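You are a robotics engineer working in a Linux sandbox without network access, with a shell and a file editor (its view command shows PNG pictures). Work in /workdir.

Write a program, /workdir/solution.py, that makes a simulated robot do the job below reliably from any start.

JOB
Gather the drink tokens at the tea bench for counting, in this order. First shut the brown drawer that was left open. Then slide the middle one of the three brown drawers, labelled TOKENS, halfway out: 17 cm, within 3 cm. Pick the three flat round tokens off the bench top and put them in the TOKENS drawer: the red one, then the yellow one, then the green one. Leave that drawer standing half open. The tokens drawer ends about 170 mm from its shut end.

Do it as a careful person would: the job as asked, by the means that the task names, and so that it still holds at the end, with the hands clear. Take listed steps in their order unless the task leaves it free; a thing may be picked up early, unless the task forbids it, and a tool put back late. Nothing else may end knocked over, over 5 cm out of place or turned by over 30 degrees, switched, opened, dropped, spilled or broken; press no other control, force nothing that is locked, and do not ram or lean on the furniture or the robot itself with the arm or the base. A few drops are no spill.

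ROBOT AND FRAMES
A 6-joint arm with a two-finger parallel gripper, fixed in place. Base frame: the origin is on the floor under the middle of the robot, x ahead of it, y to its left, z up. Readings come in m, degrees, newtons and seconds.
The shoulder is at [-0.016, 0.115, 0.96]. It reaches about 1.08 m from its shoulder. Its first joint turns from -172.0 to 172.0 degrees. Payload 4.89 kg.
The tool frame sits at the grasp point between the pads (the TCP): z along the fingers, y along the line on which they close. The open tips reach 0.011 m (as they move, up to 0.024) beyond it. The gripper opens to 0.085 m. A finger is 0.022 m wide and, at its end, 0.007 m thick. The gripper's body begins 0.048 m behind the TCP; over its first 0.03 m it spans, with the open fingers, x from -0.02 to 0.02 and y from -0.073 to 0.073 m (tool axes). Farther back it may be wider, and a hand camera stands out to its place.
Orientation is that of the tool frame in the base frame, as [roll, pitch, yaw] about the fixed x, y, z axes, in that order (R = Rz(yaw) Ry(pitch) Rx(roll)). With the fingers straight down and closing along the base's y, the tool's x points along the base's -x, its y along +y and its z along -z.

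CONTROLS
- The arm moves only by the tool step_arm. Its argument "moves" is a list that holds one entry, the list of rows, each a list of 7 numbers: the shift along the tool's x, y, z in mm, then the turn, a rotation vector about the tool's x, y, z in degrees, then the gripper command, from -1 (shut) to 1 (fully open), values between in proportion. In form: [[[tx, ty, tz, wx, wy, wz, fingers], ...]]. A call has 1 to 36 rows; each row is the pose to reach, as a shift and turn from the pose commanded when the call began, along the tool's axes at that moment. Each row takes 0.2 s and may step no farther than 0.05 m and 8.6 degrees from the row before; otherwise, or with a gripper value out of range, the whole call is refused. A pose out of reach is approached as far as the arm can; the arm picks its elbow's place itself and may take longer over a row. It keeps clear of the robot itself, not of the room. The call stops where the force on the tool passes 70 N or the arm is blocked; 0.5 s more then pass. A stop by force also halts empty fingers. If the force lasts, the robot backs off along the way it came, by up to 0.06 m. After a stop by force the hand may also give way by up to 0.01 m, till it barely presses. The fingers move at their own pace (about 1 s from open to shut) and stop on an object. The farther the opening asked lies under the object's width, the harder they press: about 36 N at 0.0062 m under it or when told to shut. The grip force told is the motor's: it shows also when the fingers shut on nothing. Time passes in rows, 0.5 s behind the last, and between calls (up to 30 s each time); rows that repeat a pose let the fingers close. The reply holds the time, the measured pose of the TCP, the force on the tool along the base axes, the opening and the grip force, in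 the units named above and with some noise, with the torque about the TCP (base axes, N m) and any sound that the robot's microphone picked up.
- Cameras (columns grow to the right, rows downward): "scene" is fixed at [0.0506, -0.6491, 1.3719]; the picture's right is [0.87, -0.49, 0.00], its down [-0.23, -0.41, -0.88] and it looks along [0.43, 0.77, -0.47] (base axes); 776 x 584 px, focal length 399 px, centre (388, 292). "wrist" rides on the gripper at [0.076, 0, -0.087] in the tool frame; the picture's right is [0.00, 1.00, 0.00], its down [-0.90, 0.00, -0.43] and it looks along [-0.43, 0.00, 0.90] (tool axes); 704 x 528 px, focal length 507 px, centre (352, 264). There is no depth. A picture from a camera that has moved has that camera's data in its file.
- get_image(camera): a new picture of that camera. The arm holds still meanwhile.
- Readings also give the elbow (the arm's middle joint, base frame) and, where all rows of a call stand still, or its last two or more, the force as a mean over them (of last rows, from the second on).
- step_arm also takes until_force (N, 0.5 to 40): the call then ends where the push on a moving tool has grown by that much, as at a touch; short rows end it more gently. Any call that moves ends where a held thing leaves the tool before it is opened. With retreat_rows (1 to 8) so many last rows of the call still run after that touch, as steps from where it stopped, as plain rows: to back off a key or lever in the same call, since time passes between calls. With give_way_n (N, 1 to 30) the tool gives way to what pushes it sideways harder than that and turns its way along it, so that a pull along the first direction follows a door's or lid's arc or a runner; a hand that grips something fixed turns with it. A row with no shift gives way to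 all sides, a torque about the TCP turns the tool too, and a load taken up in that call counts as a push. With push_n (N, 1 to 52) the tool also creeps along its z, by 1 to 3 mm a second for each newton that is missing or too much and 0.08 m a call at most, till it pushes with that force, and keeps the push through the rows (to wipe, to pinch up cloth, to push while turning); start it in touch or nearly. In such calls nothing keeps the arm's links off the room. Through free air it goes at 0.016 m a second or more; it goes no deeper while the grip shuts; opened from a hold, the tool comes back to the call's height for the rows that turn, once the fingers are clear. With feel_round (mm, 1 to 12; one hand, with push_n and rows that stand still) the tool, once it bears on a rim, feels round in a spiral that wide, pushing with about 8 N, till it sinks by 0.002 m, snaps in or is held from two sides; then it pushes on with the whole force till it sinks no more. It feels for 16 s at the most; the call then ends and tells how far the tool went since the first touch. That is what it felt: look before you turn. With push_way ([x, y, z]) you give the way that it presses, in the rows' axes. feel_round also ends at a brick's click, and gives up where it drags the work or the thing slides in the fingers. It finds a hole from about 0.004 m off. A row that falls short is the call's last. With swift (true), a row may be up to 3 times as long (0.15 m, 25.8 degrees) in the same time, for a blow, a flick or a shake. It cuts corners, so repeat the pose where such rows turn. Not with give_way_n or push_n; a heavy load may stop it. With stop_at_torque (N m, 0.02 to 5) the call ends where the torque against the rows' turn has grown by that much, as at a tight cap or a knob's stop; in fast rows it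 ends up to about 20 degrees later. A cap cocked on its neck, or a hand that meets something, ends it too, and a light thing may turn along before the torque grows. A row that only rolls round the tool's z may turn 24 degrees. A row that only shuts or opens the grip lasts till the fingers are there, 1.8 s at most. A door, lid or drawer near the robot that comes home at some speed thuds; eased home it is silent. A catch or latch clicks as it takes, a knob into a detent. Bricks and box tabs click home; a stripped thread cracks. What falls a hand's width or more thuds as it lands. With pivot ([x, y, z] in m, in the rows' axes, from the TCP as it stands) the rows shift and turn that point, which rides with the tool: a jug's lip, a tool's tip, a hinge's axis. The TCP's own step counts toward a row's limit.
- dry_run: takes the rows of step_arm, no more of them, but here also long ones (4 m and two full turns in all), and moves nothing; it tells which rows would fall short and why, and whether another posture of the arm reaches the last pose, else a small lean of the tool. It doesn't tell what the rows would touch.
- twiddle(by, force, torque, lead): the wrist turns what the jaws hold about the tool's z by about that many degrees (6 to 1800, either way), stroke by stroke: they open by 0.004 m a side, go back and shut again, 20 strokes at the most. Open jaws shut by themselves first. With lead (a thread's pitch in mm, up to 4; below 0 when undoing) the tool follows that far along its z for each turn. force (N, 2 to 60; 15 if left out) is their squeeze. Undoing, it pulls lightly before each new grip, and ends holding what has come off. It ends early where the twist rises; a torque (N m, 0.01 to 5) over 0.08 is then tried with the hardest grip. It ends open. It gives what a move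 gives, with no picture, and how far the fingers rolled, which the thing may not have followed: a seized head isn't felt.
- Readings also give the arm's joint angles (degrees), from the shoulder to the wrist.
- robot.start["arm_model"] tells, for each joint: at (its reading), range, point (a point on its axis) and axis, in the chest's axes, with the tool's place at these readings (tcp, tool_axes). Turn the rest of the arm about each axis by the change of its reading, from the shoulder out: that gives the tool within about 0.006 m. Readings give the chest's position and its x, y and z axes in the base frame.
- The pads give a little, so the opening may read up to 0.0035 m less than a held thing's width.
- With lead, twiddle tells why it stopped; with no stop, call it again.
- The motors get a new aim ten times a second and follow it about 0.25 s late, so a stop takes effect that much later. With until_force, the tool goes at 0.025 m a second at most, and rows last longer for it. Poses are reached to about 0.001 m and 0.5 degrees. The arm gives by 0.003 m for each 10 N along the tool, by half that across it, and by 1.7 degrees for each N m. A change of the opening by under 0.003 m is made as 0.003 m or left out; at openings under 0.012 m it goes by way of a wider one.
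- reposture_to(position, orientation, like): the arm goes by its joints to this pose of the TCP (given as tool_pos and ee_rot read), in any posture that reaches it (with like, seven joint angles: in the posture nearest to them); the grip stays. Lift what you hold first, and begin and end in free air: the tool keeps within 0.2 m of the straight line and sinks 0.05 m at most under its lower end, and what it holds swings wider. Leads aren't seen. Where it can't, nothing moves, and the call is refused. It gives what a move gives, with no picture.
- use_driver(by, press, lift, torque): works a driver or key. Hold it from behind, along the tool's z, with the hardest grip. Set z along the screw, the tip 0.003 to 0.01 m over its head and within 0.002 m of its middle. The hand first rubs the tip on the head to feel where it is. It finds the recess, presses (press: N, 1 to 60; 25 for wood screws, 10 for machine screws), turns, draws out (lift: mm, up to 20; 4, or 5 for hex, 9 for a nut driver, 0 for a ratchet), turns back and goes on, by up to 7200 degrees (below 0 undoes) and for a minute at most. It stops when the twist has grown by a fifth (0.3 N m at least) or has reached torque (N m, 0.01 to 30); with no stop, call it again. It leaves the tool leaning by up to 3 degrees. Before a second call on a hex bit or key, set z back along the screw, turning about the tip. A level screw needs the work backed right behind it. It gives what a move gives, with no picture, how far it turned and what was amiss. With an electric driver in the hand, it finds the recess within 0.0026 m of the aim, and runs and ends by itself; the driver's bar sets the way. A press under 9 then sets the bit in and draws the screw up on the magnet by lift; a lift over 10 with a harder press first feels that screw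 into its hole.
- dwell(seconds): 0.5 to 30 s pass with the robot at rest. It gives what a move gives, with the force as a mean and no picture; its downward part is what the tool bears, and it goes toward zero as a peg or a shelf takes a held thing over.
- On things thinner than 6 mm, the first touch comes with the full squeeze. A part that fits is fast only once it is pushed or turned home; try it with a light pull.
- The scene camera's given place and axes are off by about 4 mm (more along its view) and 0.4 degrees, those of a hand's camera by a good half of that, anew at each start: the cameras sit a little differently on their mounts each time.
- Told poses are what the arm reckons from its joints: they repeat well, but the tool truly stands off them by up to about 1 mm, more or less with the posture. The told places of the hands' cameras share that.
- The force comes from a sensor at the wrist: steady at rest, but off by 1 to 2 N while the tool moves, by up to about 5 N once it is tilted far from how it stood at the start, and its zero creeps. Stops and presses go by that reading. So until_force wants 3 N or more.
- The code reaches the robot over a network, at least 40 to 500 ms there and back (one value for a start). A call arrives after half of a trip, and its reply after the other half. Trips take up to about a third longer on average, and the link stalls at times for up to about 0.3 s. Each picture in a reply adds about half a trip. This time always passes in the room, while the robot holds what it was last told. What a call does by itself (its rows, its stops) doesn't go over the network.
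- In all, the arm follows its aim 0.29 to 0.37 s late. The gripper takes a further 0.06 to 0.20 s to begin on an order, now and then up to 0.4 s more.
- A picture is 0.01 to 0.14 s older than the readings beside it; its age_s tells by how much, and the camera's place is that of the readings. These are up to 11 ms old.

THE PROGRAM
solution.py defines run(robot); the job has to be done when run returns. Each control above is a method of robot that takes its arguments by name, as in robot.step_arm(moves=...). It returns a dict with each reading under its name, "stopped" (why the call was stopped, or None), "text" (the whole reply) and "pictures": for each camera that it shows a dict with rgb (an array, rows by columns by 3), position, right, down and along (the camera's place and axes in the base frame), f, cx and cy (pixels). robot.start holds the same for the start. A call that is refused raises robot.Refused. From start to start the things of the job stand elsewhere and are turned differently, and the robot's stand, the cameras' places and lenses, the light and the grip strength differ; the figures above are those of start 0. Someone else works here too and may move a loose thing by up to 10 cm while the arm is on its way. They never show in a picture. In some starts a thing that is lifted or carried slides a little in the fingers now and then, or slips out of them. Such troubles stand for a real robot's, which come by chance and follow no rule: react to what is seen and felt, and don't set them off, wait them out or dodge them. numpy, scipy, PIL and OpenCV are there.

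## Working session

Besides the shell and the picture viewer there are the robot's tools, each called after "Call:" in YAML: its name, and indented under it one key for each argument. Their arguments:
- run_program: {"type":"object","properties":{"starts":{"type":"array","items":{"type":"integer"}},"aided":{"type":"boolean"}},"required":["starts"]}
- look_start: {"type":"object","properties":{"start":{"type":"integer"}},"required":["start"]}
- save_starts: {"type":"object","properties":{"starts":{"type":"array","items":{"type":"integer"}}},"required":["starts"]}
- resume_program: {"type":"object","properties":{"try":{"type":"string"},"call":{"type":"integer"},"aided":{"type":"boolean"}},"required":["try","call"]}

Start 0 reads:
clock: 0.0
tool_pos: [0.4028, 0.3894, 1.1448]
ee_rot: [-179.9, -0.1, -179.9]
force: [0.0, 0.0, 0.0]
ft_torque: [0.0, 0.0, 0.0]
finger_gap: 0.0852
grip_force: 0.1
joint angles: [33.7, 1.3, 0.0, 88.4, 89.6, 90.0, 33.6]
elbow: [0.0639, 0.0109, 1.3851]
chest position: [0.0, 0.0, 0.9601]
chest axes: [[1.0, 0.0, 0.0], [0.0, 1.0, 0.0], [0.0, 0.0, 1.0]]
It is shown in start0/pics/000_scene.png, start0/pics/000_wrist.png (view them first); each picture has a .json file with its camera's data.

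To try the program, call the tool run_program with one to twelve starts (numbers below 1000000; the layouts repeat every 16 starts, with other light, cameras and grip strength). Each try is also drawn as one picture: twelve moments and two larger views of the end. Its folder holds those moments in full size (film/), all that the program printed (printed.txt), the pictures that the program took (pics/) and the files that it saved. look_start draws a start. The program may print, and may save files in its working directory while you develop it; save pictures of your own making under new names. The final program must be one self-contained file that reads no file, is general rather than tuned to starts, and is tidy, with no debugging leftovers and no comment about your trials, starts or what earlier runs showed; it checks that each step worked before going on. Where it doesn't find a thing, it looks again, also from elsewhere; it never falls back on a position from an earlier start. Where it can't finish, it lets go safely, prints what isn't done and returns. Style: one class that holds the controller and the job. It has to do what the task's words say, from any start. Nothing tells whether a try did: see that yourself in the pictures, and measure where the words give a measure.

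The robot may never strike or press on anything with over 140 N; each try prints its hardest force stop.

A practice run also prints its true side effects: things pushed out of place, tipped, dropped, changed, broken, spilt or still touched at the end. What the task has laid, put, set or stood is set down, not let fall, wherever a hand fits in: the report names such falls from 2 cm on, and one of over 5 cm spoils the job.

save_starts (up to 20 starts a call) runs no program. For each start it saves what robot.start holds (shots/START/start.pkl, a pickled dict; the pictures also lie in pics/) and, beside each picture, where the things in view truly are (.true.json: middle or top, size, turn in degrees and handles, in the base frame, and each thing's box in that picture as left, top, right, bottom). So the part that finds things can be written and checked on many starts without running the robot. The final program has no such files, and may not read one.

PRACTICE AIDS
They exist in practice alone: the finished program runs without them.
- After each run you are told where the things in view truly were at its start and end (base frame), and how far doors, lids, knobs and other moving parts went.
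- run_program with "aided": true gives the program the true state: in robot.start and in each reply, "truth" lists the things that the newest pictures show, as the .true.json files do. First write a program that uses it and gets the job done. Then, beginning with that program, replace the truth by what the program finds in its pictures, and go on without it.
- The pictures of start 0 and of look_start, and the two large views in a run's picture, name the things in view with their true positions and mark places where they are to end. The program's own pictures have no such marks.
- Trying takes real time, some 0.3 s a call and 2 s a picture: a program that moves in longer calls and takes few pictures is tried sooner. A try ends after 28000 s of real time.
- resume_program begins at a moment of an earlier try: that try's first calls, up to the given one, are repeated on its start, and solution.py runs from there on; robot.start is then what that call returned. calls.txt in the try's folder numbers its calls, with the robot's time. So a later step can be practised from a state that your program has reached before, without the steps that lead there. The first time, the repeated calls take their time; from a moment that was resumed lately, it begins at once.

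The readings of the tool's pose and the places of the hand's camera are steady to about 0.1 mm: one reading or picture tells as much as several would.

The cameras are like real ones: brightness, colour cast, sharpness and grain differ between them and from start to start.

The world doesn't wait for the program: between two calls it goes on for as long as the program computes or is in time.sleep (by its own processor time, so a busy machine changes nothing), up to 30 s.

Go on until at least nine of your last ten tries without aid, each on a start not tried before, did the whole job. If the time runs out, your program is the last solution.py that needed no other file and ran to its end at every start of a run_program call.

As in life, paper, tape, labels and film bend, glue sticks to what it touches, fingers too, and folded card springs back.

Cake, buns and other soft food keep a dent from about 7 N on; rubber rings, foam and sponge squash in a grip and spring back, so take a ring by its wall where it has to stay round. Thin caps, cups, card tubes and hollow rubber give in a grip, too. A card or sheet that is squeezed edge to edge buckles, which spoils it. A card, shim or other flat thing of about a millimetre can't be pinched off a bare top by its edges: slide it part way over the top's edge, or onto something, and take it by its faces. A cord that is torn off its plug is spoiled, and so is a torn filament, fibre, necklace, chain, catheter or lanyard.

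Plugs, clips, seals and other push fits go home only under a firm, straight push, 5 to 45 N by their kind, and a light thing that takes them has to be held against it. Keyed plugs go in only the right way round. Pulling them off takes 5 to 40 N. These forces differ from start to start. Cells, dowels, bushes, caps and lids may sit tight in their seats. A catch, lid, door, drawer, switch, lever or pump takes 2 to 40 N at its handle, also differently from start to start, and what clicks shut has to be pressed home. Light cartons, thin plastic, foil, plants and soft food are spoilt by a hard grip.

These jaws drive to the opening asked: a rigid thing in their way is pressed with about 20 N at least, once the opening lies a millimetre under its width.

```bash
cd /workdir; ls -laR . | head -50; cat start0/pics/*.json; nproc; free -g; python3 -V; python3 -c "import numpy, scipy, cv2, PIL; print(numpy.__version__, scipy.__version__, cv2.__version__, PIL.__version__)"
```

```text
.:
total 16
drwxr-xr-x  4 agent agent 4096 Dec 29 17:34 .
drwxr-xr-x 22 root  root  4096 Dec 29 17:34 ..
drwxr-xr-x  2 agent agent 4096 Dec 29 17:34 pics
drwxr-xr-x  3 agent agent 4096 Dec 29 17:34 start0

./pics:
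total 8
drwxr-xr-x 2 agent agent 4096 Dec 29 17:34 .
drwxr-xr-x 4 agent agent 4096 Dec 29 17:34 ..

./start0:
total 12
drwxr-xr-x 3 agent agent 4096 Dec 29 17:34 .
drwxr-xr-x 4 agent agent 4096 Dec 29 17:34 ..
drwxr-xr-x 2 agent agent 4096 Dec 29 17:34 pics

./start0/pics:
total 1144
drwxr-xr-x 2 agent agent   4096 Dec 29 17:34 .
drwxr-xr-x 3 agent agent   4096 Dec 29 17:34 ..
-rw-r--r-- 1 agent agent    199 Jan  1  1970 000_scene.json
-rw-r--r-- 1 agent agent 706887 Jan  1  1970 000_scene.png
-rw-r--r-- 1 agent agent    197 Jan  1  1970 000_wrist.json
-rw-r--r-- 1 agent agent 444058 Jan  1  1970 000_wrist.png
{"position": [0.0506, -0.6491, 1.3719], "right": [0.8712, -0.4909, 0.0], "down": [-0.2289, -0.4062, -0.8847], "along": [0.4342, 0.7707, -0.4663], "f": 399.2, "cx": 388.0, "cy": 292.0, "age_s": 0.051}{"position": [0.3263, 0.3902, 1.2321], "right": [-0.0014, 1.0, -0.0019], "down": [0.9033, 0.0021, 0.4291], "along": [0.4291, -0.0011, -0.9033], "f": 507.0, "cx": 352.0, "cy": 264.0, "age_s": 0.048}2
               total        used        free      shared  buff/cache   available
Mem:               3           0           3           0           0           3
Swap:              0           0           0
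Python 3.13.15
2.3.5 1.16.1 4.12.0 12.3.0
```

View /workdir/start0/pics/000_scene.png

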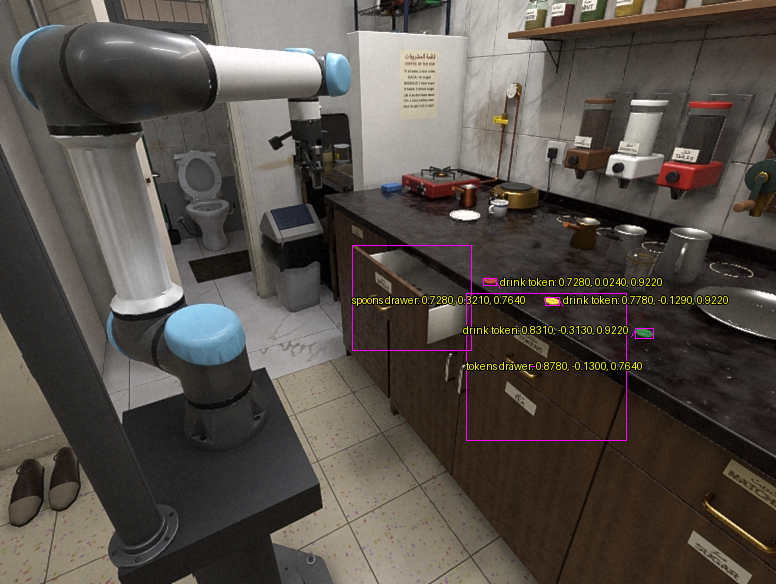

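View /workdir/start0/pics/000_wrist.png

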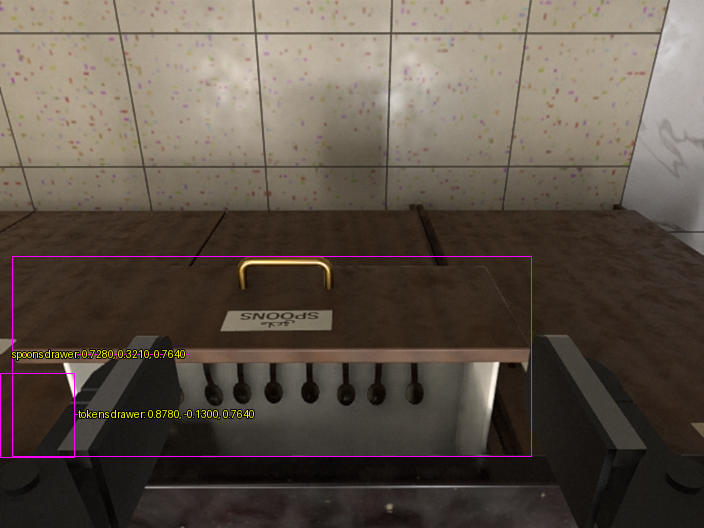

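Call:
save_starts:
  starts: [0,1,2,3,4,5,6,7,8,9,10,11,12,13,14,15]

```text
shots/0: start.pkl, pics/000_scene.true.json, pics/000_wrist.true.json
shots/1: start.pkl, pics/000_scene.true.json, pics/000_wrist.true.json
shots/2: start.pkl, pics/000_scene.true.json, pics/000_wrist.true.json
shots/3: start.pkl, pics/000_scene.true.json, pics/000_wrist.true.json
shots/4: start.pkl, pics/000_scene.true.json, pics/000_wrist.true.json
shots/5: start.pkl, pics/000_scene.true.json, pics/000_wrist.true.json
shots/6: start.pkl, pics/000_scene.true.json, pics/000_wrist.true.json
shots/7: start.pkl, pics/000_scene.true.json, pics/000_wrist.true.json
shots/8: start.pkl, pics/000_scene.true.json, pics/000_wrist.true.json
shots/9: start.pkl, pics/000_scene.true.json, pics/000_wrist.true.json
shots/10: start.pkl, pics/000_scene.true.json, pics/000_wrist.true.json
shots/11: start.pkl, pics/000_scene.true.json, pics/000_wrist.true.json
shots/12: start.pkl, pics/000_scene.true.json, pics/000_wrist.true.json
shots/13: start.pkl, pics/000_scene.true.json, pics/000_wrist.true.json
shots/14: start.pkl, pics/000_scene.true.json, pics/000_wrist.true.json
shots/15: start.pkl, pics/000_scene.true.json, pics/000_wrist.true.json
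```

```bash
cd /workdir; ls shots/0 shots/0/pics; cat shots/0/pics/*.true.json; python3 -c "
import pickle
d=pickle.load(open('shots/0/start.pkl','rb'))
for k,v in d.items():
    if k=='pictures':
        for c,p in v.items(): print(c,{a:(b if a!='rgb' else b.shape) for a,b in p.items()})
    else: print(k,':',repr(v))
"
```

```text
shots/0:
pics
start.pkl

shots/0/pics:
000_scene.json
000_scene.png
000_scene.true.json
000_wrist.json
000_wrist.png
000_wrist.true.json
{"time_s": 0.0, "things": [{"name": "spoons drawer", "centre": [0.728, 0.321, 0.764], "handles": [[0.55, 0.321, 0.762]], "moves": "slides", "axis": [-1.0, 0.0, 0.0], "now": 0.15, "shut_open": [0.0, 0.336], "box": [352, 245, 471, 350]}, {"name": "tokens drawer", "centre": [0.878, -0.13, 0.764], "handles": [[0.7, -0.13, 0.762]], "moves": "slides", "axis": [-1.0, 0.0, 0.0], "now": 0.0, "shut_open": [0.0, 0.336], "box": [466, 293, 626, 440]}, {"name": "drink token", "centre": [0.728, 0.024, 0.922], "size": [0.032, 0.032, 0.004], "yaw": -49.0, "tilt": 0, "foot_top_z": [0.92, 0.924], "box": [483, 278, 496, 285]}, {"name": "drink token", "centre": [0.778, -0.129, 0.922], "size": [0.032, 0.032, 0.004], "yaw": -89.0, "tilt": 0, "foot_top_z": [0.92, 0.924], "box": [545, 297, 559, 305]}, {"name": "drink token", "centre": [0.831, -0.313, 0.922], "size": [0.032, 0.032, 0.004], "yaw": -77.0, "tilt": 0, "foot_top_z": [0.92, 0.924], "box": [635, 328, 653, 338]}]}{"time_s": 0.0, "things": [{"name": "spoons drawer", "centre": [0.728, 0.321, 0.764], "handles": [[0.55, 0.321, 0.762]], "moves": "slides", "axis": [-1.0, 0.0, 0.0], "now": 0.15, "shut_open": [0.0, 0.336], "box": [12, 256, 531, 456]}, {"name": "tokens drawer", "centre": [0.878, -0.13, 0.764], "handles": [[0.7, -0.13, 0.762]], "moves": "slides", "axis": [-1.0, 0.0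, 0.0], "now": 0.0, "shut_open": [0.0, 0.336], "box": [0, 373, 74, 457]}, {"name": "drink token", "centre": [0.728, 0.024, 0.922], "size": [0.032, 0.032, 0.004], "yaw": -49.0, "tilt": 0, "foot_top_z": [0.92, 0.924]}, {"name": "drink token", "centre": [0.778, -0.129, 0.922], "size": [0.032, 0.032, 0.004], "yaw": -89.0, "tilt": 0, "foot_top_z": [0.92, 0.924]}, {"name": "drink token", "centre": [0.831, -0.313, 0.922], "size": [0.032, 0.032, 0.004], "yaw": -77.0, "tilt": 0, "foot_top_z": [0.92, 0.924]}]}stopped : None
text : 'clock: 0.0\ntool_pos: [0.4028, 0.3894, 1.1448]\nee_rot: [-179.9, -0.1, -179.9]\nforce: [0.0, 0.0, 0.0]\nft_torque: [0.0, 0.0, 0.0]\nfinger_gap: 0.0852\ngrip_force: 0.1\njoint angles: [33.7, 1.3, 0.0, 88.4, 89.6, 90.0, 33.6]\nelbow: [0.0639, 0.0109, 1.3851]\nchest position: [0.0, 0.0, 0.9601]\nchest axes: [[1.0, 0.0, 0.0], [0.0, 1.0, 0.0], [0.0, 0.0, 1.0]]'
clock : 0.0
tool_pos : [0.4028, 0.3894, 1.1448]
ee_rot : [-179.9, -0.1, -179.9]
force : [0.0, 0.0, 0.0]
ft_torque : [0.0, 0.0, 0.0]
finger_gap : 0.0852
grip_force : 0.1
joint angles : [33.7, 1.3, 0.0, 88.4, 89.6, 90.0, 33.6]
elbow : [0.0639, 0.0109, 1.3851]
chest position : [0.0, 0.0, 0.9601]
chest axes : [[1.0, 0.0, 0.0], [0.0, 1.0, 0.0], [0.0, 0.0, 1.0]]
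scene {'position': array([ 0.0506, -0.6491,  1.3719]), 'right': array([ 0.8712, -0.4909,  0.    ]), 'down': array([-0.2289, -0.4062, -0.8847]), 'along': array([ 0.4342,  0.7707, -0.4663]), 'f': 399.2, 'cx': 388.0, 'cy': 292.0, 'age_s': 0.051, 'rgb': (584, 776, 3)}
wrist {'position': array([0.3263, 0.3902, 1.2321]), 'right': array([-0.0014,  1.    , -0.0019]), 'down': array([0.9033, 0.0021, 0.4291]), 'along': array([ 0.4291, -0.0011, -0.9033]), 'f': 507.0, 'cx': 352.0, 'cy': 264.0, 'age_s': 0.048, 'rgb': (528, 704, 3)}
arm_model : {'at': [33.7, 1.31, 0.0, 88.36, 89.58, 90.01, 33.6], 'range': [[-170.0, 170.0], [-95.0, 112.0], [0.0, 0.0], [2.0, 164.0], [-66.0, 273.0], [-170.0, 170.0], [-175.0, 175.0]], 'point': [[0.06, 0.0, 0.0], [-0.0166, 0.1148, 0.0], [-0.0166, 0.1148, 0.0], [0.0642, 0.0112, 0.4249], [0.3903, 0.2287, 0.4271], [0.3199, 0.3344, 0.4271], [0.4029, 0.3898, 0.3269]], 'axis': [[0.0, 0.0, 1.0], [-0.5549, 0.8319, 0.0], [0.0, 0.0, 0.0], [-0.5549, 0.8319, 0.0], [0.5549, -0.8319, 0.0], [-0.8319, -0.5549, 0.0016], [-0.0012, -0.0011, -1.0]], 'slides': [False, False, False, False, False, False, False], 'tcp': [0.4028, 0.3896, 0.1849], 'tool_axes': [[-1.0, -0.0017, 0.0012], [-0.0017, 1.0, -0.0011], [-0.0012, -0.0011, -1.0]]}
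```

```bash
cd /workdir; python3 -c "
import pickle,json
import numpy as np
from PIL import Image
for s in range(16):
    d=pickle.load(open(f'shots/{s}/start.pkl','rb'))
    print('==',s,d['tool_pos'],d['ee_rot'],d['chest position'],d['joint angles'], d['scene']['position'],d['scene']['along'],d['scene']['f'],d['scene']['rgb'].shape,d['wrist']['f'],d['wrist']['rgb'].shape)
    for t in json.load(open(f'shots/{s}/pics/000_scene.true.json'))['things']:
        print('   ',t['name'],t['centre'],t.get('handles'),t.get('axis'),t.get('now'),t.get('shut_open'),t.get('size'),t.get('foot_top_z'))
for k in range(4):
    im=Image.new('RGB',(776*2,584*2))
    for i in range(4):
        d=pickle.load(open(f'shots/{4*k+i}/start.pkl','rb'))
        im.paste(Image.fromarray(d['scene']['rgb']),((i%2)*776,(i//2)*584))
    im.save(f'pics/scenes{k}.png')
im=Image.new('RGB',(440*4,330*4))
for i in range(16):
    d=pickle.load(open(f'shots/{i}/start.pkl','rb'))
    im.paste(Image.fromarray(d['wrist']['rgb']).resize((440,330)),((i%4)*440,(i//4)*330))
im.save('pics/wrists.png')
"
```

```text
Traceback (most recent call last):
  File "<string>", line 7, in <module>
    print('==',s,d['tool_pos'],d['ee_rot'],d['chest position'],d['joint angles'], d['scene']['position'],d['scene']['along'],d['scene']['f'],d['scene']['rgb'].shape,d['wrist']['f'],d['wrist']['rgb'].shape)
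                                                                                  ~^^^^^^^^^
KeyError: 'scene'
```

View /workdir/pics/scenes0.png

```text
The path /workdir/pics/scenes0.png does not exist. Please provide a valid path.
```

View /workdir/pics/wrists.png

```text
The path /workdir/pics/wrists.png does not exist. Please provide a valid path.
```

```bash
cd /workdir; python3 -c "
import pickle,json
import numpy as np
from PIL import Image
for s in range(16):
    d=pickle.load(open(f'shots/{s}/start.pkl','rb')); P=d['pictures']
    print('==',s,d['tool_pos'],d['ee_rot'],d['chest position'],d['joint angles'], P['scene']['position'],P['scene']['along'],P['scene']['f'],P['scene']['rgb'].shape,P['wrist']['f'],P['wrist']['rgb'].shape)
    for t in json.load(open(f'shots/{s}/pics/000_scene.true.json'))['things']:
        print('   ',t['name'],t['centre'],t.get('handles'),t.get('axis'),t.get('now'),t.get('shut_open'),t.get('size'),t.get('foot_top_z'))
for k in range(4):
    im=Image.new('RGB',(776*2,584*2))
    for i in range(4):
        d=pickle.load(open(f'shots/{4*k+i}/start.pkl','rb'))['pictures']
        im.paste(Image.fromarray(d['scene']['rgb']),((i%2)*776,(i//2)*584))
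    im.save(f'pics/scenes{k}.png')
im=Image.new('RGB',(440*4,330*4))
for i in range(16):
    d=pickle.load(open(f'shots/{i}/start.pkl','rb'))['pictures']
    im.paste(Image.fromarray(d['wrist']['rgb']).resize((440,330)),((i%4)*440,(i//4)*330))
im.save('pics/wrists.png')
"
```

```text
== 0 [0.4028, 0.3894, 1.1448] [-179.9, -0.1, -179.9] [0.0, 0.0, 0.9601] [33.7, 1.3, 0.0, 88.4, 89.6, 90.0, 33.6] [ 0.0506 -0.6491  1.3719] [ 0.4342  0.7707 -0.4663] 399.2 (584, 776, 3) 507.0 (528, 704, 3)
    spoons drawer [0.728, 0.321, 0.764] [[0.55, 0.321, 0.762]] [-1.0, 0.0, 0.0] 0.15 [0.0, 0.336] None None
    tokens drawer [0.878, -0.13, 0.764] [[0.7, -0.13, 0.762]] [-1.0, 0.0, 0.0] 0.0 [0.0, 0.336] None None
    drink token [0.728, 0.024, 0.922] None None None None [0.032, 0.032, 0.004] [0.92, 0.924]
    drink token [0.778, -0.129, 0.922] None None None None [0.032, 0.032, 0.004] [0.92, 0.924]
    drink token [0.831, -0.313, 0.922] None None None None [0.032, 0.032, 0.004] [0.92, 0.924]
== 1 [0.5417, 0.1436, 1.2013] [180.0, 0.0, 180.0] [-0.0001, -0.0002, 0.9599] [1.1, -0.4, 0.0, 81.9, 81.4, 90.0, 1.1] [ 0.0506 -0.4992  1.5317] [ 0.4399  0.6728 -0.5948] 390.5 (584, 776, 3) 507.0 (528, 704, 3)
    spoons drawer [0.678, 0.221, 0.764] [[0.5, 0.221, 0.762]] [-1.0, 0.0, 0.0] 0.15 [0.0, 0.336] None None
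    tokens drawer [0.828, -0.23, 0.764] [[0.65, -0.23, 0.762]] [-1.0, 0.0, 0.0] 0.0 [0.0, 0.336] None None
    drink token [0.718, -0.044, 0.922] None None None None [0.032, 0.032, 0.004] [0.92, 0.924]
    drink token [0.778, -0.183, 0.922] None None None None [0.032, 0.032, 0.004] [0.92, 0.924]
    drink token [0.668, -0.385, 0.922] None None None None [0.032, 0.032, 0.004] [0.92, 0.924]
== 2 [0.3019, -0.3156, 1.1761] [179.9, 0.0, 179.9] [0.0002, -0.0001, 0.9601] [-72.2, -15.6, 0.0, 98.4, 82.8, 90.0, -72.1] [ 0.051  -0.6495  1.372 ] [ 0.81    0.4276 -0.4013] 291.4 (584, 776, 3) 507.0 (528, 704, 3)
    spoons drawer [0.678, 0.221, 0.764] [[0.5, 0.221, 0.762]] [-1.0, 0.0, 0.0] 0.15 [0.0, 0.336] None None
    tokens drawer [0.828, -0.23, 0.764] [[0.65, -0.23, 0.762]] [-1.0, 0.0, 0.0] 0.0 [0.0, 0.336] None None
    drink token [0.692, -0.014, 0.922] None None None None [0.032, 0.032, 0.004] [0.92, 0.924]
    drink token [0.725, -0.208, 0.922] None None None None [0.032, 0.032, 0.004] [0.92, 0.924]
    drink token [0.668, -0.367, 0.922] None None None None [0.032, 0.032, 0.004] [0.92, 0.924]
== 3 [0.4825, 0.358, 1.1608] [-180.0, 0.0, 180.0] [0.0, 0.0, 0.9602] [26.3, 6.2, 0.0, 80.9, 87.1, 90.0, 26.3] [ 0.0507 -0.6491  1.372 ] [ 0.5813  0.7072 -0.4024] 299.8 (584, 776, 3) 507.0 (528, 704, 3)
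    spoons drawer [0.678, 0.271, 0.764] [[0.5, 0.271, 0.762]] [-1.0, 0.0, 0.0] 0.15 [0.0, 0.336] None None
    tokens drawer [0.828, -0.18, 0.764] [[0.65, -0.18, 0.762]] [-1.0, 0.0, 0.0] 0.0 [0.0, 0.336] None None
    drink token [0.677, 0.015, 0.922] None None None None [0.032, 0.032, 0.004] [0.92, 0.924]
    drink token [0.684, -0.163, 0.922] None None None None [0.032, 0.032, 0.004] [0.92, 0.924]
    drink token [0.756, -0.295, 0.922] None None None None [0.032, 0.032, 0.004] [0.92, 0.924]
== 4 [0.3061, -0.3885, 1.1571] [-180.0, 0.0, 180.0] [0.0001, 0.0001, 0.96] [-74.6, -7.0, 0.0, 94.5, 87.5, 90.0, -74.6] [0.4006 0.6492 1.3717] [ 0.4698 -0.6558 -0.591 ] 350.1 (584, 776, 3) 507.0 (528, 704, 3)
    spoons drawer [0.728, 0.221, 0.764] [[0.55, 0.221, 0.762]] [-1.0, 0.0, 0.0] 0.15 [0.0, 0.336] None None
    tokens drawer [0.878, -0.23, 0.764] [[0.7, -0.23, 0.762]] [-1.0, 0.0, 0.0] 0.0 [0.0, 0.336] None None
    drink token [0.825, -0.034, 0.922] None None None None [0.032, 0.032, 0.004] [0.92, 0.924]
    drink token [0.766, -0.23, 0.922] None None None None [0.032, 0.032, 0.004] [0.92, 0.924]
    drink token [0.801, -0.45, 0.922] None None None None [0.032, 0.032, 0.004] [0.92, 0.924]
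== 5 [0.4688, -0.2724, 1.103] [180.0, 0.0, -180.0] [0.0, -0.0, 0.96] [-49.5, -2.3, 0.0, 98.2, 95.8, 90.0, -49.5] [ 0.0508 -0.6494  1.3717] [ 0.6755  0.4276 -0.6007] 315.2 (584, 776, 3) 507.0 (528, 704, 3)
    spoons drawer [0.678, 0.271, 0.764] [[0.5, 0.271, 0.762]] [-1.0, 0.0, 0.0] 0.15 [0.0, 0.336] None None
    tokens drawer [0.828, -0.18, 0.764] [[0.65, -0.18, 0.762]] [-1.0, 0.0, 0.0] 0.0 [0.0, 0.336] None None
    drink token [0.764, 0.002, 0.922] None None None None [0.032, 0.032, 0.004] [0.92, 0.924]
    drink token [0.685, -0.18, 0.922] None None None None [0.032, 0.032, 0.004] [0.92, 0.924]
    drink token [0.674, -0.365, 0.922] None None None None [0.032, 0.032, 0.004] [0.92, 0.924]
== 6 [0.5594, -0.0339, 1.1087] [180.0, 0.0, 179.9] [-0.0, 0.0001, 0.96] [-19.4, -1.1, 0.0, 96.1, 95.0, 90.0, -19.4] [ 0.0505 -0.6491  1.5319] [ 0.4778  0.7483 -0.4601] 372.4 (584, 776, 3) 507.0 (528, 704, 3)
    spoons drawer [0.778, 0.321, 0.764] [[0.6, 0.321, 0.762]] [-1.0, 0.0, 0.0] 0.15 [0.0, 0.336] None None
    tokens drawer [0.928, -0.13, 0.764] [[0.75, -0.13, 0.762]] [-1.0, 0.0, 0.0] 0.0 [0.0, 0.336] None None
    drink token [0.778, 0.024, 0.922] None None None None [0.032, 0.032, 0.004] [0.92, 0.924]
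    drink token [0.834, -0.086, 0.922] None None None None [0.032, 0.032, 0.004] [0.92, 0.924]
    drink token [0.865, -0.297, 0.922] None None None None [0.032, 0.032, 0.004] [0.92, 0.924]
== 7 [0.396, -0.4312, 1.1685] [-179.9, 0.1, -180.0] [-0.0001, 0.0, 0.9599] [-66.3, 5.2, 0.0, 80.9, 86.2, 89.9, -66.2] [ 0.0506 -0.6493  1.3717] [ 0.4568  0.5595 -0.6916] 292.6 (584, 776, 3) 507.0 (528, 704, 3)
    spoons drawer [0.678, 0.271, 0.764] [[0.5, 0.271, 0.762]] [-1.0, 0.0, 0.0] 0.15 [0.0, 0.336] None None
    tokens drawer [0.828, -0.18, 0.764] [[0.65, -0.18, 0.762]] [-1.0, 0.0, 0.0] 0.0 [0.0, 0.336] None None
    drink token [0.694, 0.004, 0.922] None None None None [0.032, 0.032, 0.004] [0.92, 0.924]
    drink token [0.758, -0.128, 0.922] None None None None [0.032, 0.032, 0.004] [0.92, 0.924]
    drink token [0.707, -0.303, 0.922] None None None None [0.032, 0.032, 0.004] [0.92, 0.924]
== 8 [0.5567, -0.0651, 1.1326] [-180.0, 0.0, 180.0] [-0.0, 0.0, 0.96] [-23.0, -1.3, 0.0, 92.8, 91.5, 90.0, -23.0] [ 0.0508 -0.6496  1.5316] [ 0.599   0.3364 -0.7267] 398.2 (584, 776, 3) 507.0 (528, 704, 3)
    spoons drawer [0.728, 0.221, 0.764] [[0.55, 0.221, 0.762]] [-1.0, 0.0, 0.0] 0.15 [0.0, 0.336] None None
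    tokens drawer [0.878, -0.23, 0.764] [[0.7, -0.23, 0.762]] [-1.0, 0.0, 0.0] 0.0 [0.0, 0.336] None None
    drink token [0.782, -0.089, 0.922] None None None None [0.032, 0.032, 0.004] [0.92, 0.924]
    drink token [0.787, -0.182, 0.922] None None None None [0.032, 0.032, 0.004] [0.92, 0.924]
    drink token [0.832, -0.418, 0.922] None None None None [0.032, 0.032, 0.004] [0.92, 0.924]
== 9 [0.5734, 0.0319, 1.1739] [-179.9, 0.0, -180.0] [0.0002, -0.0001, 0.9601] [-11.5, 0.8, 0.0, 84.7, 85.5, 90.1, -11.5] [ 0.2209 -0.4994  1.372 ] [ 0.7844  0.4758 -0.3979] 349.5 (584, 776, 3) 507.0 (528, 704, 3)
    spoons drawer [0.778, 0.271, 0.764] [[0.6, 0.271, 0.762]] [-1.0, 0.0, 0.0] 0.15 [0.0, 0.336] None None
    tokens drawer [0.928, -0.18, 0.764] [[0.75, -0.18, 0.762]] [-1.0, 0.0, 0.0] 0.0 [0.0, 0.336] None None
    drink token [0.792, -0.014, 0.922] None None None None [0.032, 0.032, 0.004] [0.92, 0.924]
    drink token [0.896, -0.159, 0.922] None None None None [0.032, 0.032, 0.004] [0.92, 0.924]
    drink token [0.826, -0.341, 0.922] None None None None [0.032, 0.032, 0.004] [0.92, 0.924]
== 10 [0.37, 0.2797, 1.1213] [-180.0, 0.0, -180.0] [-0.0001, 0.0001, 0.9598] [23.3, -13.1, 0.0, 104.7, 91.5, 90.0, 23.3] [ 0.2206 -0.6493  1.3718] [ 0.5336  0.6166 -0.5789] 386.3 (584, 776, 3) 507.0 (528, 704, 3)
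    spoons drawer [0.728, 0.271, 0.764] [[0.55, 0.271, 0.762]] [-1.0, 0.0, 0.0] 0.15 [0.0, 0.336] None None
    tokens drawer [0.878, -0.18, 0.764] [[0.7, -0.18, 0.762]] [-1.0, 0.0, 0.0] 0.0 [0.0, 0.336] None None
    drink token [0.781, -0.008, 0.922] None None None None [0.032, 0.032, 0.004] [0.92, 0.924]
    drink token [0.796, -0.142, 0.922] None None None None [0.032, 0.032, 0.004] [0.92, 0.924]
    drink token [0.821, -0.373, 0.922] None None None None [0.032, 0.032, 0.004] [0.92, 0.924]
== 11 [0.3891, -0.2534, 1.1246] [180.0, 0.0, -179.9] [0.0, -0.0002, 0.96] [-56.4, -13.4, 0.0, 104.4, 91.0, 90.0, -56.5] [ 0.0545 -0.6479  1.368 ] [ 0.6783  0.3128 -0.6649] 315.9 (584, 776, 3) 507.0 (528, 704, 3)
    spoons drawer [0.778, 0.271, 0.764] [[0.6, 0.271, 0.762]] [-1.0, 0.0, 0.0] 0.15 [0.0, 0.336] None None
    tokens drawer [0.928, -0.18, 0.764] [[0.75, -0.18, 0.762]] [-1.0, 0.0, 0.0] 0.0 [0.0, 0.336] None None
    drink token [0.841, 0.016, 0.922] None None None None [0.032, 0.032, 0.004] [0.92, 0.924]
    drink token [0.84, -0.19, 0.922] None None None None [0.032, 0.032, 0.004] [0.92, 0.924]
    drink token [0.771, -0.349, 0.922] None None None None [0.032, 0.032, 0.004] [0.92, 0.924]
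== 12 [0.5628, -0.2541, 1.1501] [180.0, 0.0, -180.0] [0.0, 0.0, 0.96] [-40.5, 7.5, 0.0, 81.0, 88.4, 90.0, -40.6] [ 0.2205 -0.4991  1.3717] [ 0.4548  0.6701 -0.5866] 341.0 (584, 776, 3) 507.0 (528, 704, 3)
    spoons drawer [0.778, 0.221, 0.764] [[0.6, 0.221, 0.762]] [-1.0, 0.0, 0.0] 0.15 [0.0, 0.336] None None
    tokens drawer [0.928, -0.23, 0.764] [[0.75, -0.23, 0.762]] [-1.0, 0.0, 0.0] 0.0 [0.0, 0.336] None None
    drink token [0.838, -0.081, 0.922] None None None None [0.032, 0.032, 0.004] [0.92, 0.924]
    drink token [0.807, -0.234, 0.922] None None None None [0.032, 0.032, 0.004] [0.92, 0.924]
    drink token [0.786, -0.382, 0.922] None None None None [0.032, 0.032, 0.004] [0.92, 0.924]
== 13 [0.3351, -0.2985, 1.1534] [-180.0, 0.0, -180.0] [-0.0002, -0.0001, 0.96] [-66.6, -14.7, 0.0, 101.1, 86.4, 90.0, -66.6] [0.4002 0.4991 1.3716] [ 0.1334 -0.6601 -0.7393] 262.3 (584, 776, 3) 507.0 (528, 704, 3)
    spoons drawer [0.728, 0.271, 0.764] [[0.55, 0.271, 0.762]] [-1.0, 0.0, 0.0] 0.15 [0.0, 0.336] None None
    tokens drawer [0.878, -0.18, 0.764] [[0.7, -0.18, 0.762]] [-1.0, 0.0, 0.0] 0.0 [0.0, 0.336] None None
    drink token [0.817, 0.085, 0.922] None None None None [0.032, 0.032, 0.004] [0.92, 0.924]
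    drink token [0.718, -0.126, 0.922] None None None None [0.032, 0.032, 0.004] [0.92, 0.924]
    drink token [0.79, -0.306, 0.922] None None None None [0.032, 0.032, 0.004] [0.92, 0.924]
== 14 [0.5607, 0.0076, 1.1427] [180.0, 0.0, 180.0] [-0.0001, -0.0, 0.9599] [-14.6, -1.3, 0.0, 91.3, 90.1, 90.0, -14.6] [ 0.2208 -0.4993  1.3718] [ 0.6659  0.5015 -0.5523] 349.1 (584, 776, 3) 507.0 (528, 704, 3)
    spoons drawer [0.778, 0.271, 0.764] [[0.6, 0.271, 0.762]] [-1.0, 0.0, 0.0] 0.15 [0.0, 0.336] None None
    tokens drawer [0.928, -0.18, 0.764] [[0.75, -0.18, 0.762]] [-1.0, 0.0, 0.0] 0.0 [0.0, 0.336] None None
    drink token [0.835, 0.063, 0.922] None None None None [0.032, 0.032, 0.004] [0.92, 0.924]
    drink token [0.81, -0.123, 0.922] None None None None [0.032, 0.032, 0.004] [0.92, 0.924]
    drink token [0.786, -0.323, 0.922] None None None None [0.032, 0.032, 0.004] [0.92, 0.924]
== 15 [0.4712, 0.3522, 1.1749] [180.0, 0.1, 180.0] [0.0001, 0.0001, 0.96] [26.3, 4.6, 0.0, 80.6, 85.2, 90.0, 26.3] [ 0.0506 -0.4992  1.3719] [ 0.5251  0.6888 -0.4999] 355.7 (584, 776, 3) 507.0 (528, 704, 3)
    spoons drawer [0.778, 0.321, 0.764] [[0.6, 0.321, 0.762]] [-1.0, 0.0, 0.0] 0.15 [0.0, 0.336] None None
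    tokens drawer [0.928, -0.13, 0.764] [[0.75, -0.13, 0.762]] [-1.0, 0.0, 0.0] 0.0 [0.0, 0.336] None None
    drink token [0.783, 0.103, 0.922] None None None None [0.032, 0.032, 0.004] [0.92, 0.924]
    drink token [0.768, -0.127, 0.922] None None None None [0.032, 0.032, 0.004] [0.92, 0.924]
    drink token [0.881, -0.25, 0.922] None None None None [0.032, 0.032, 0.004] [0.92, 0.924]
```

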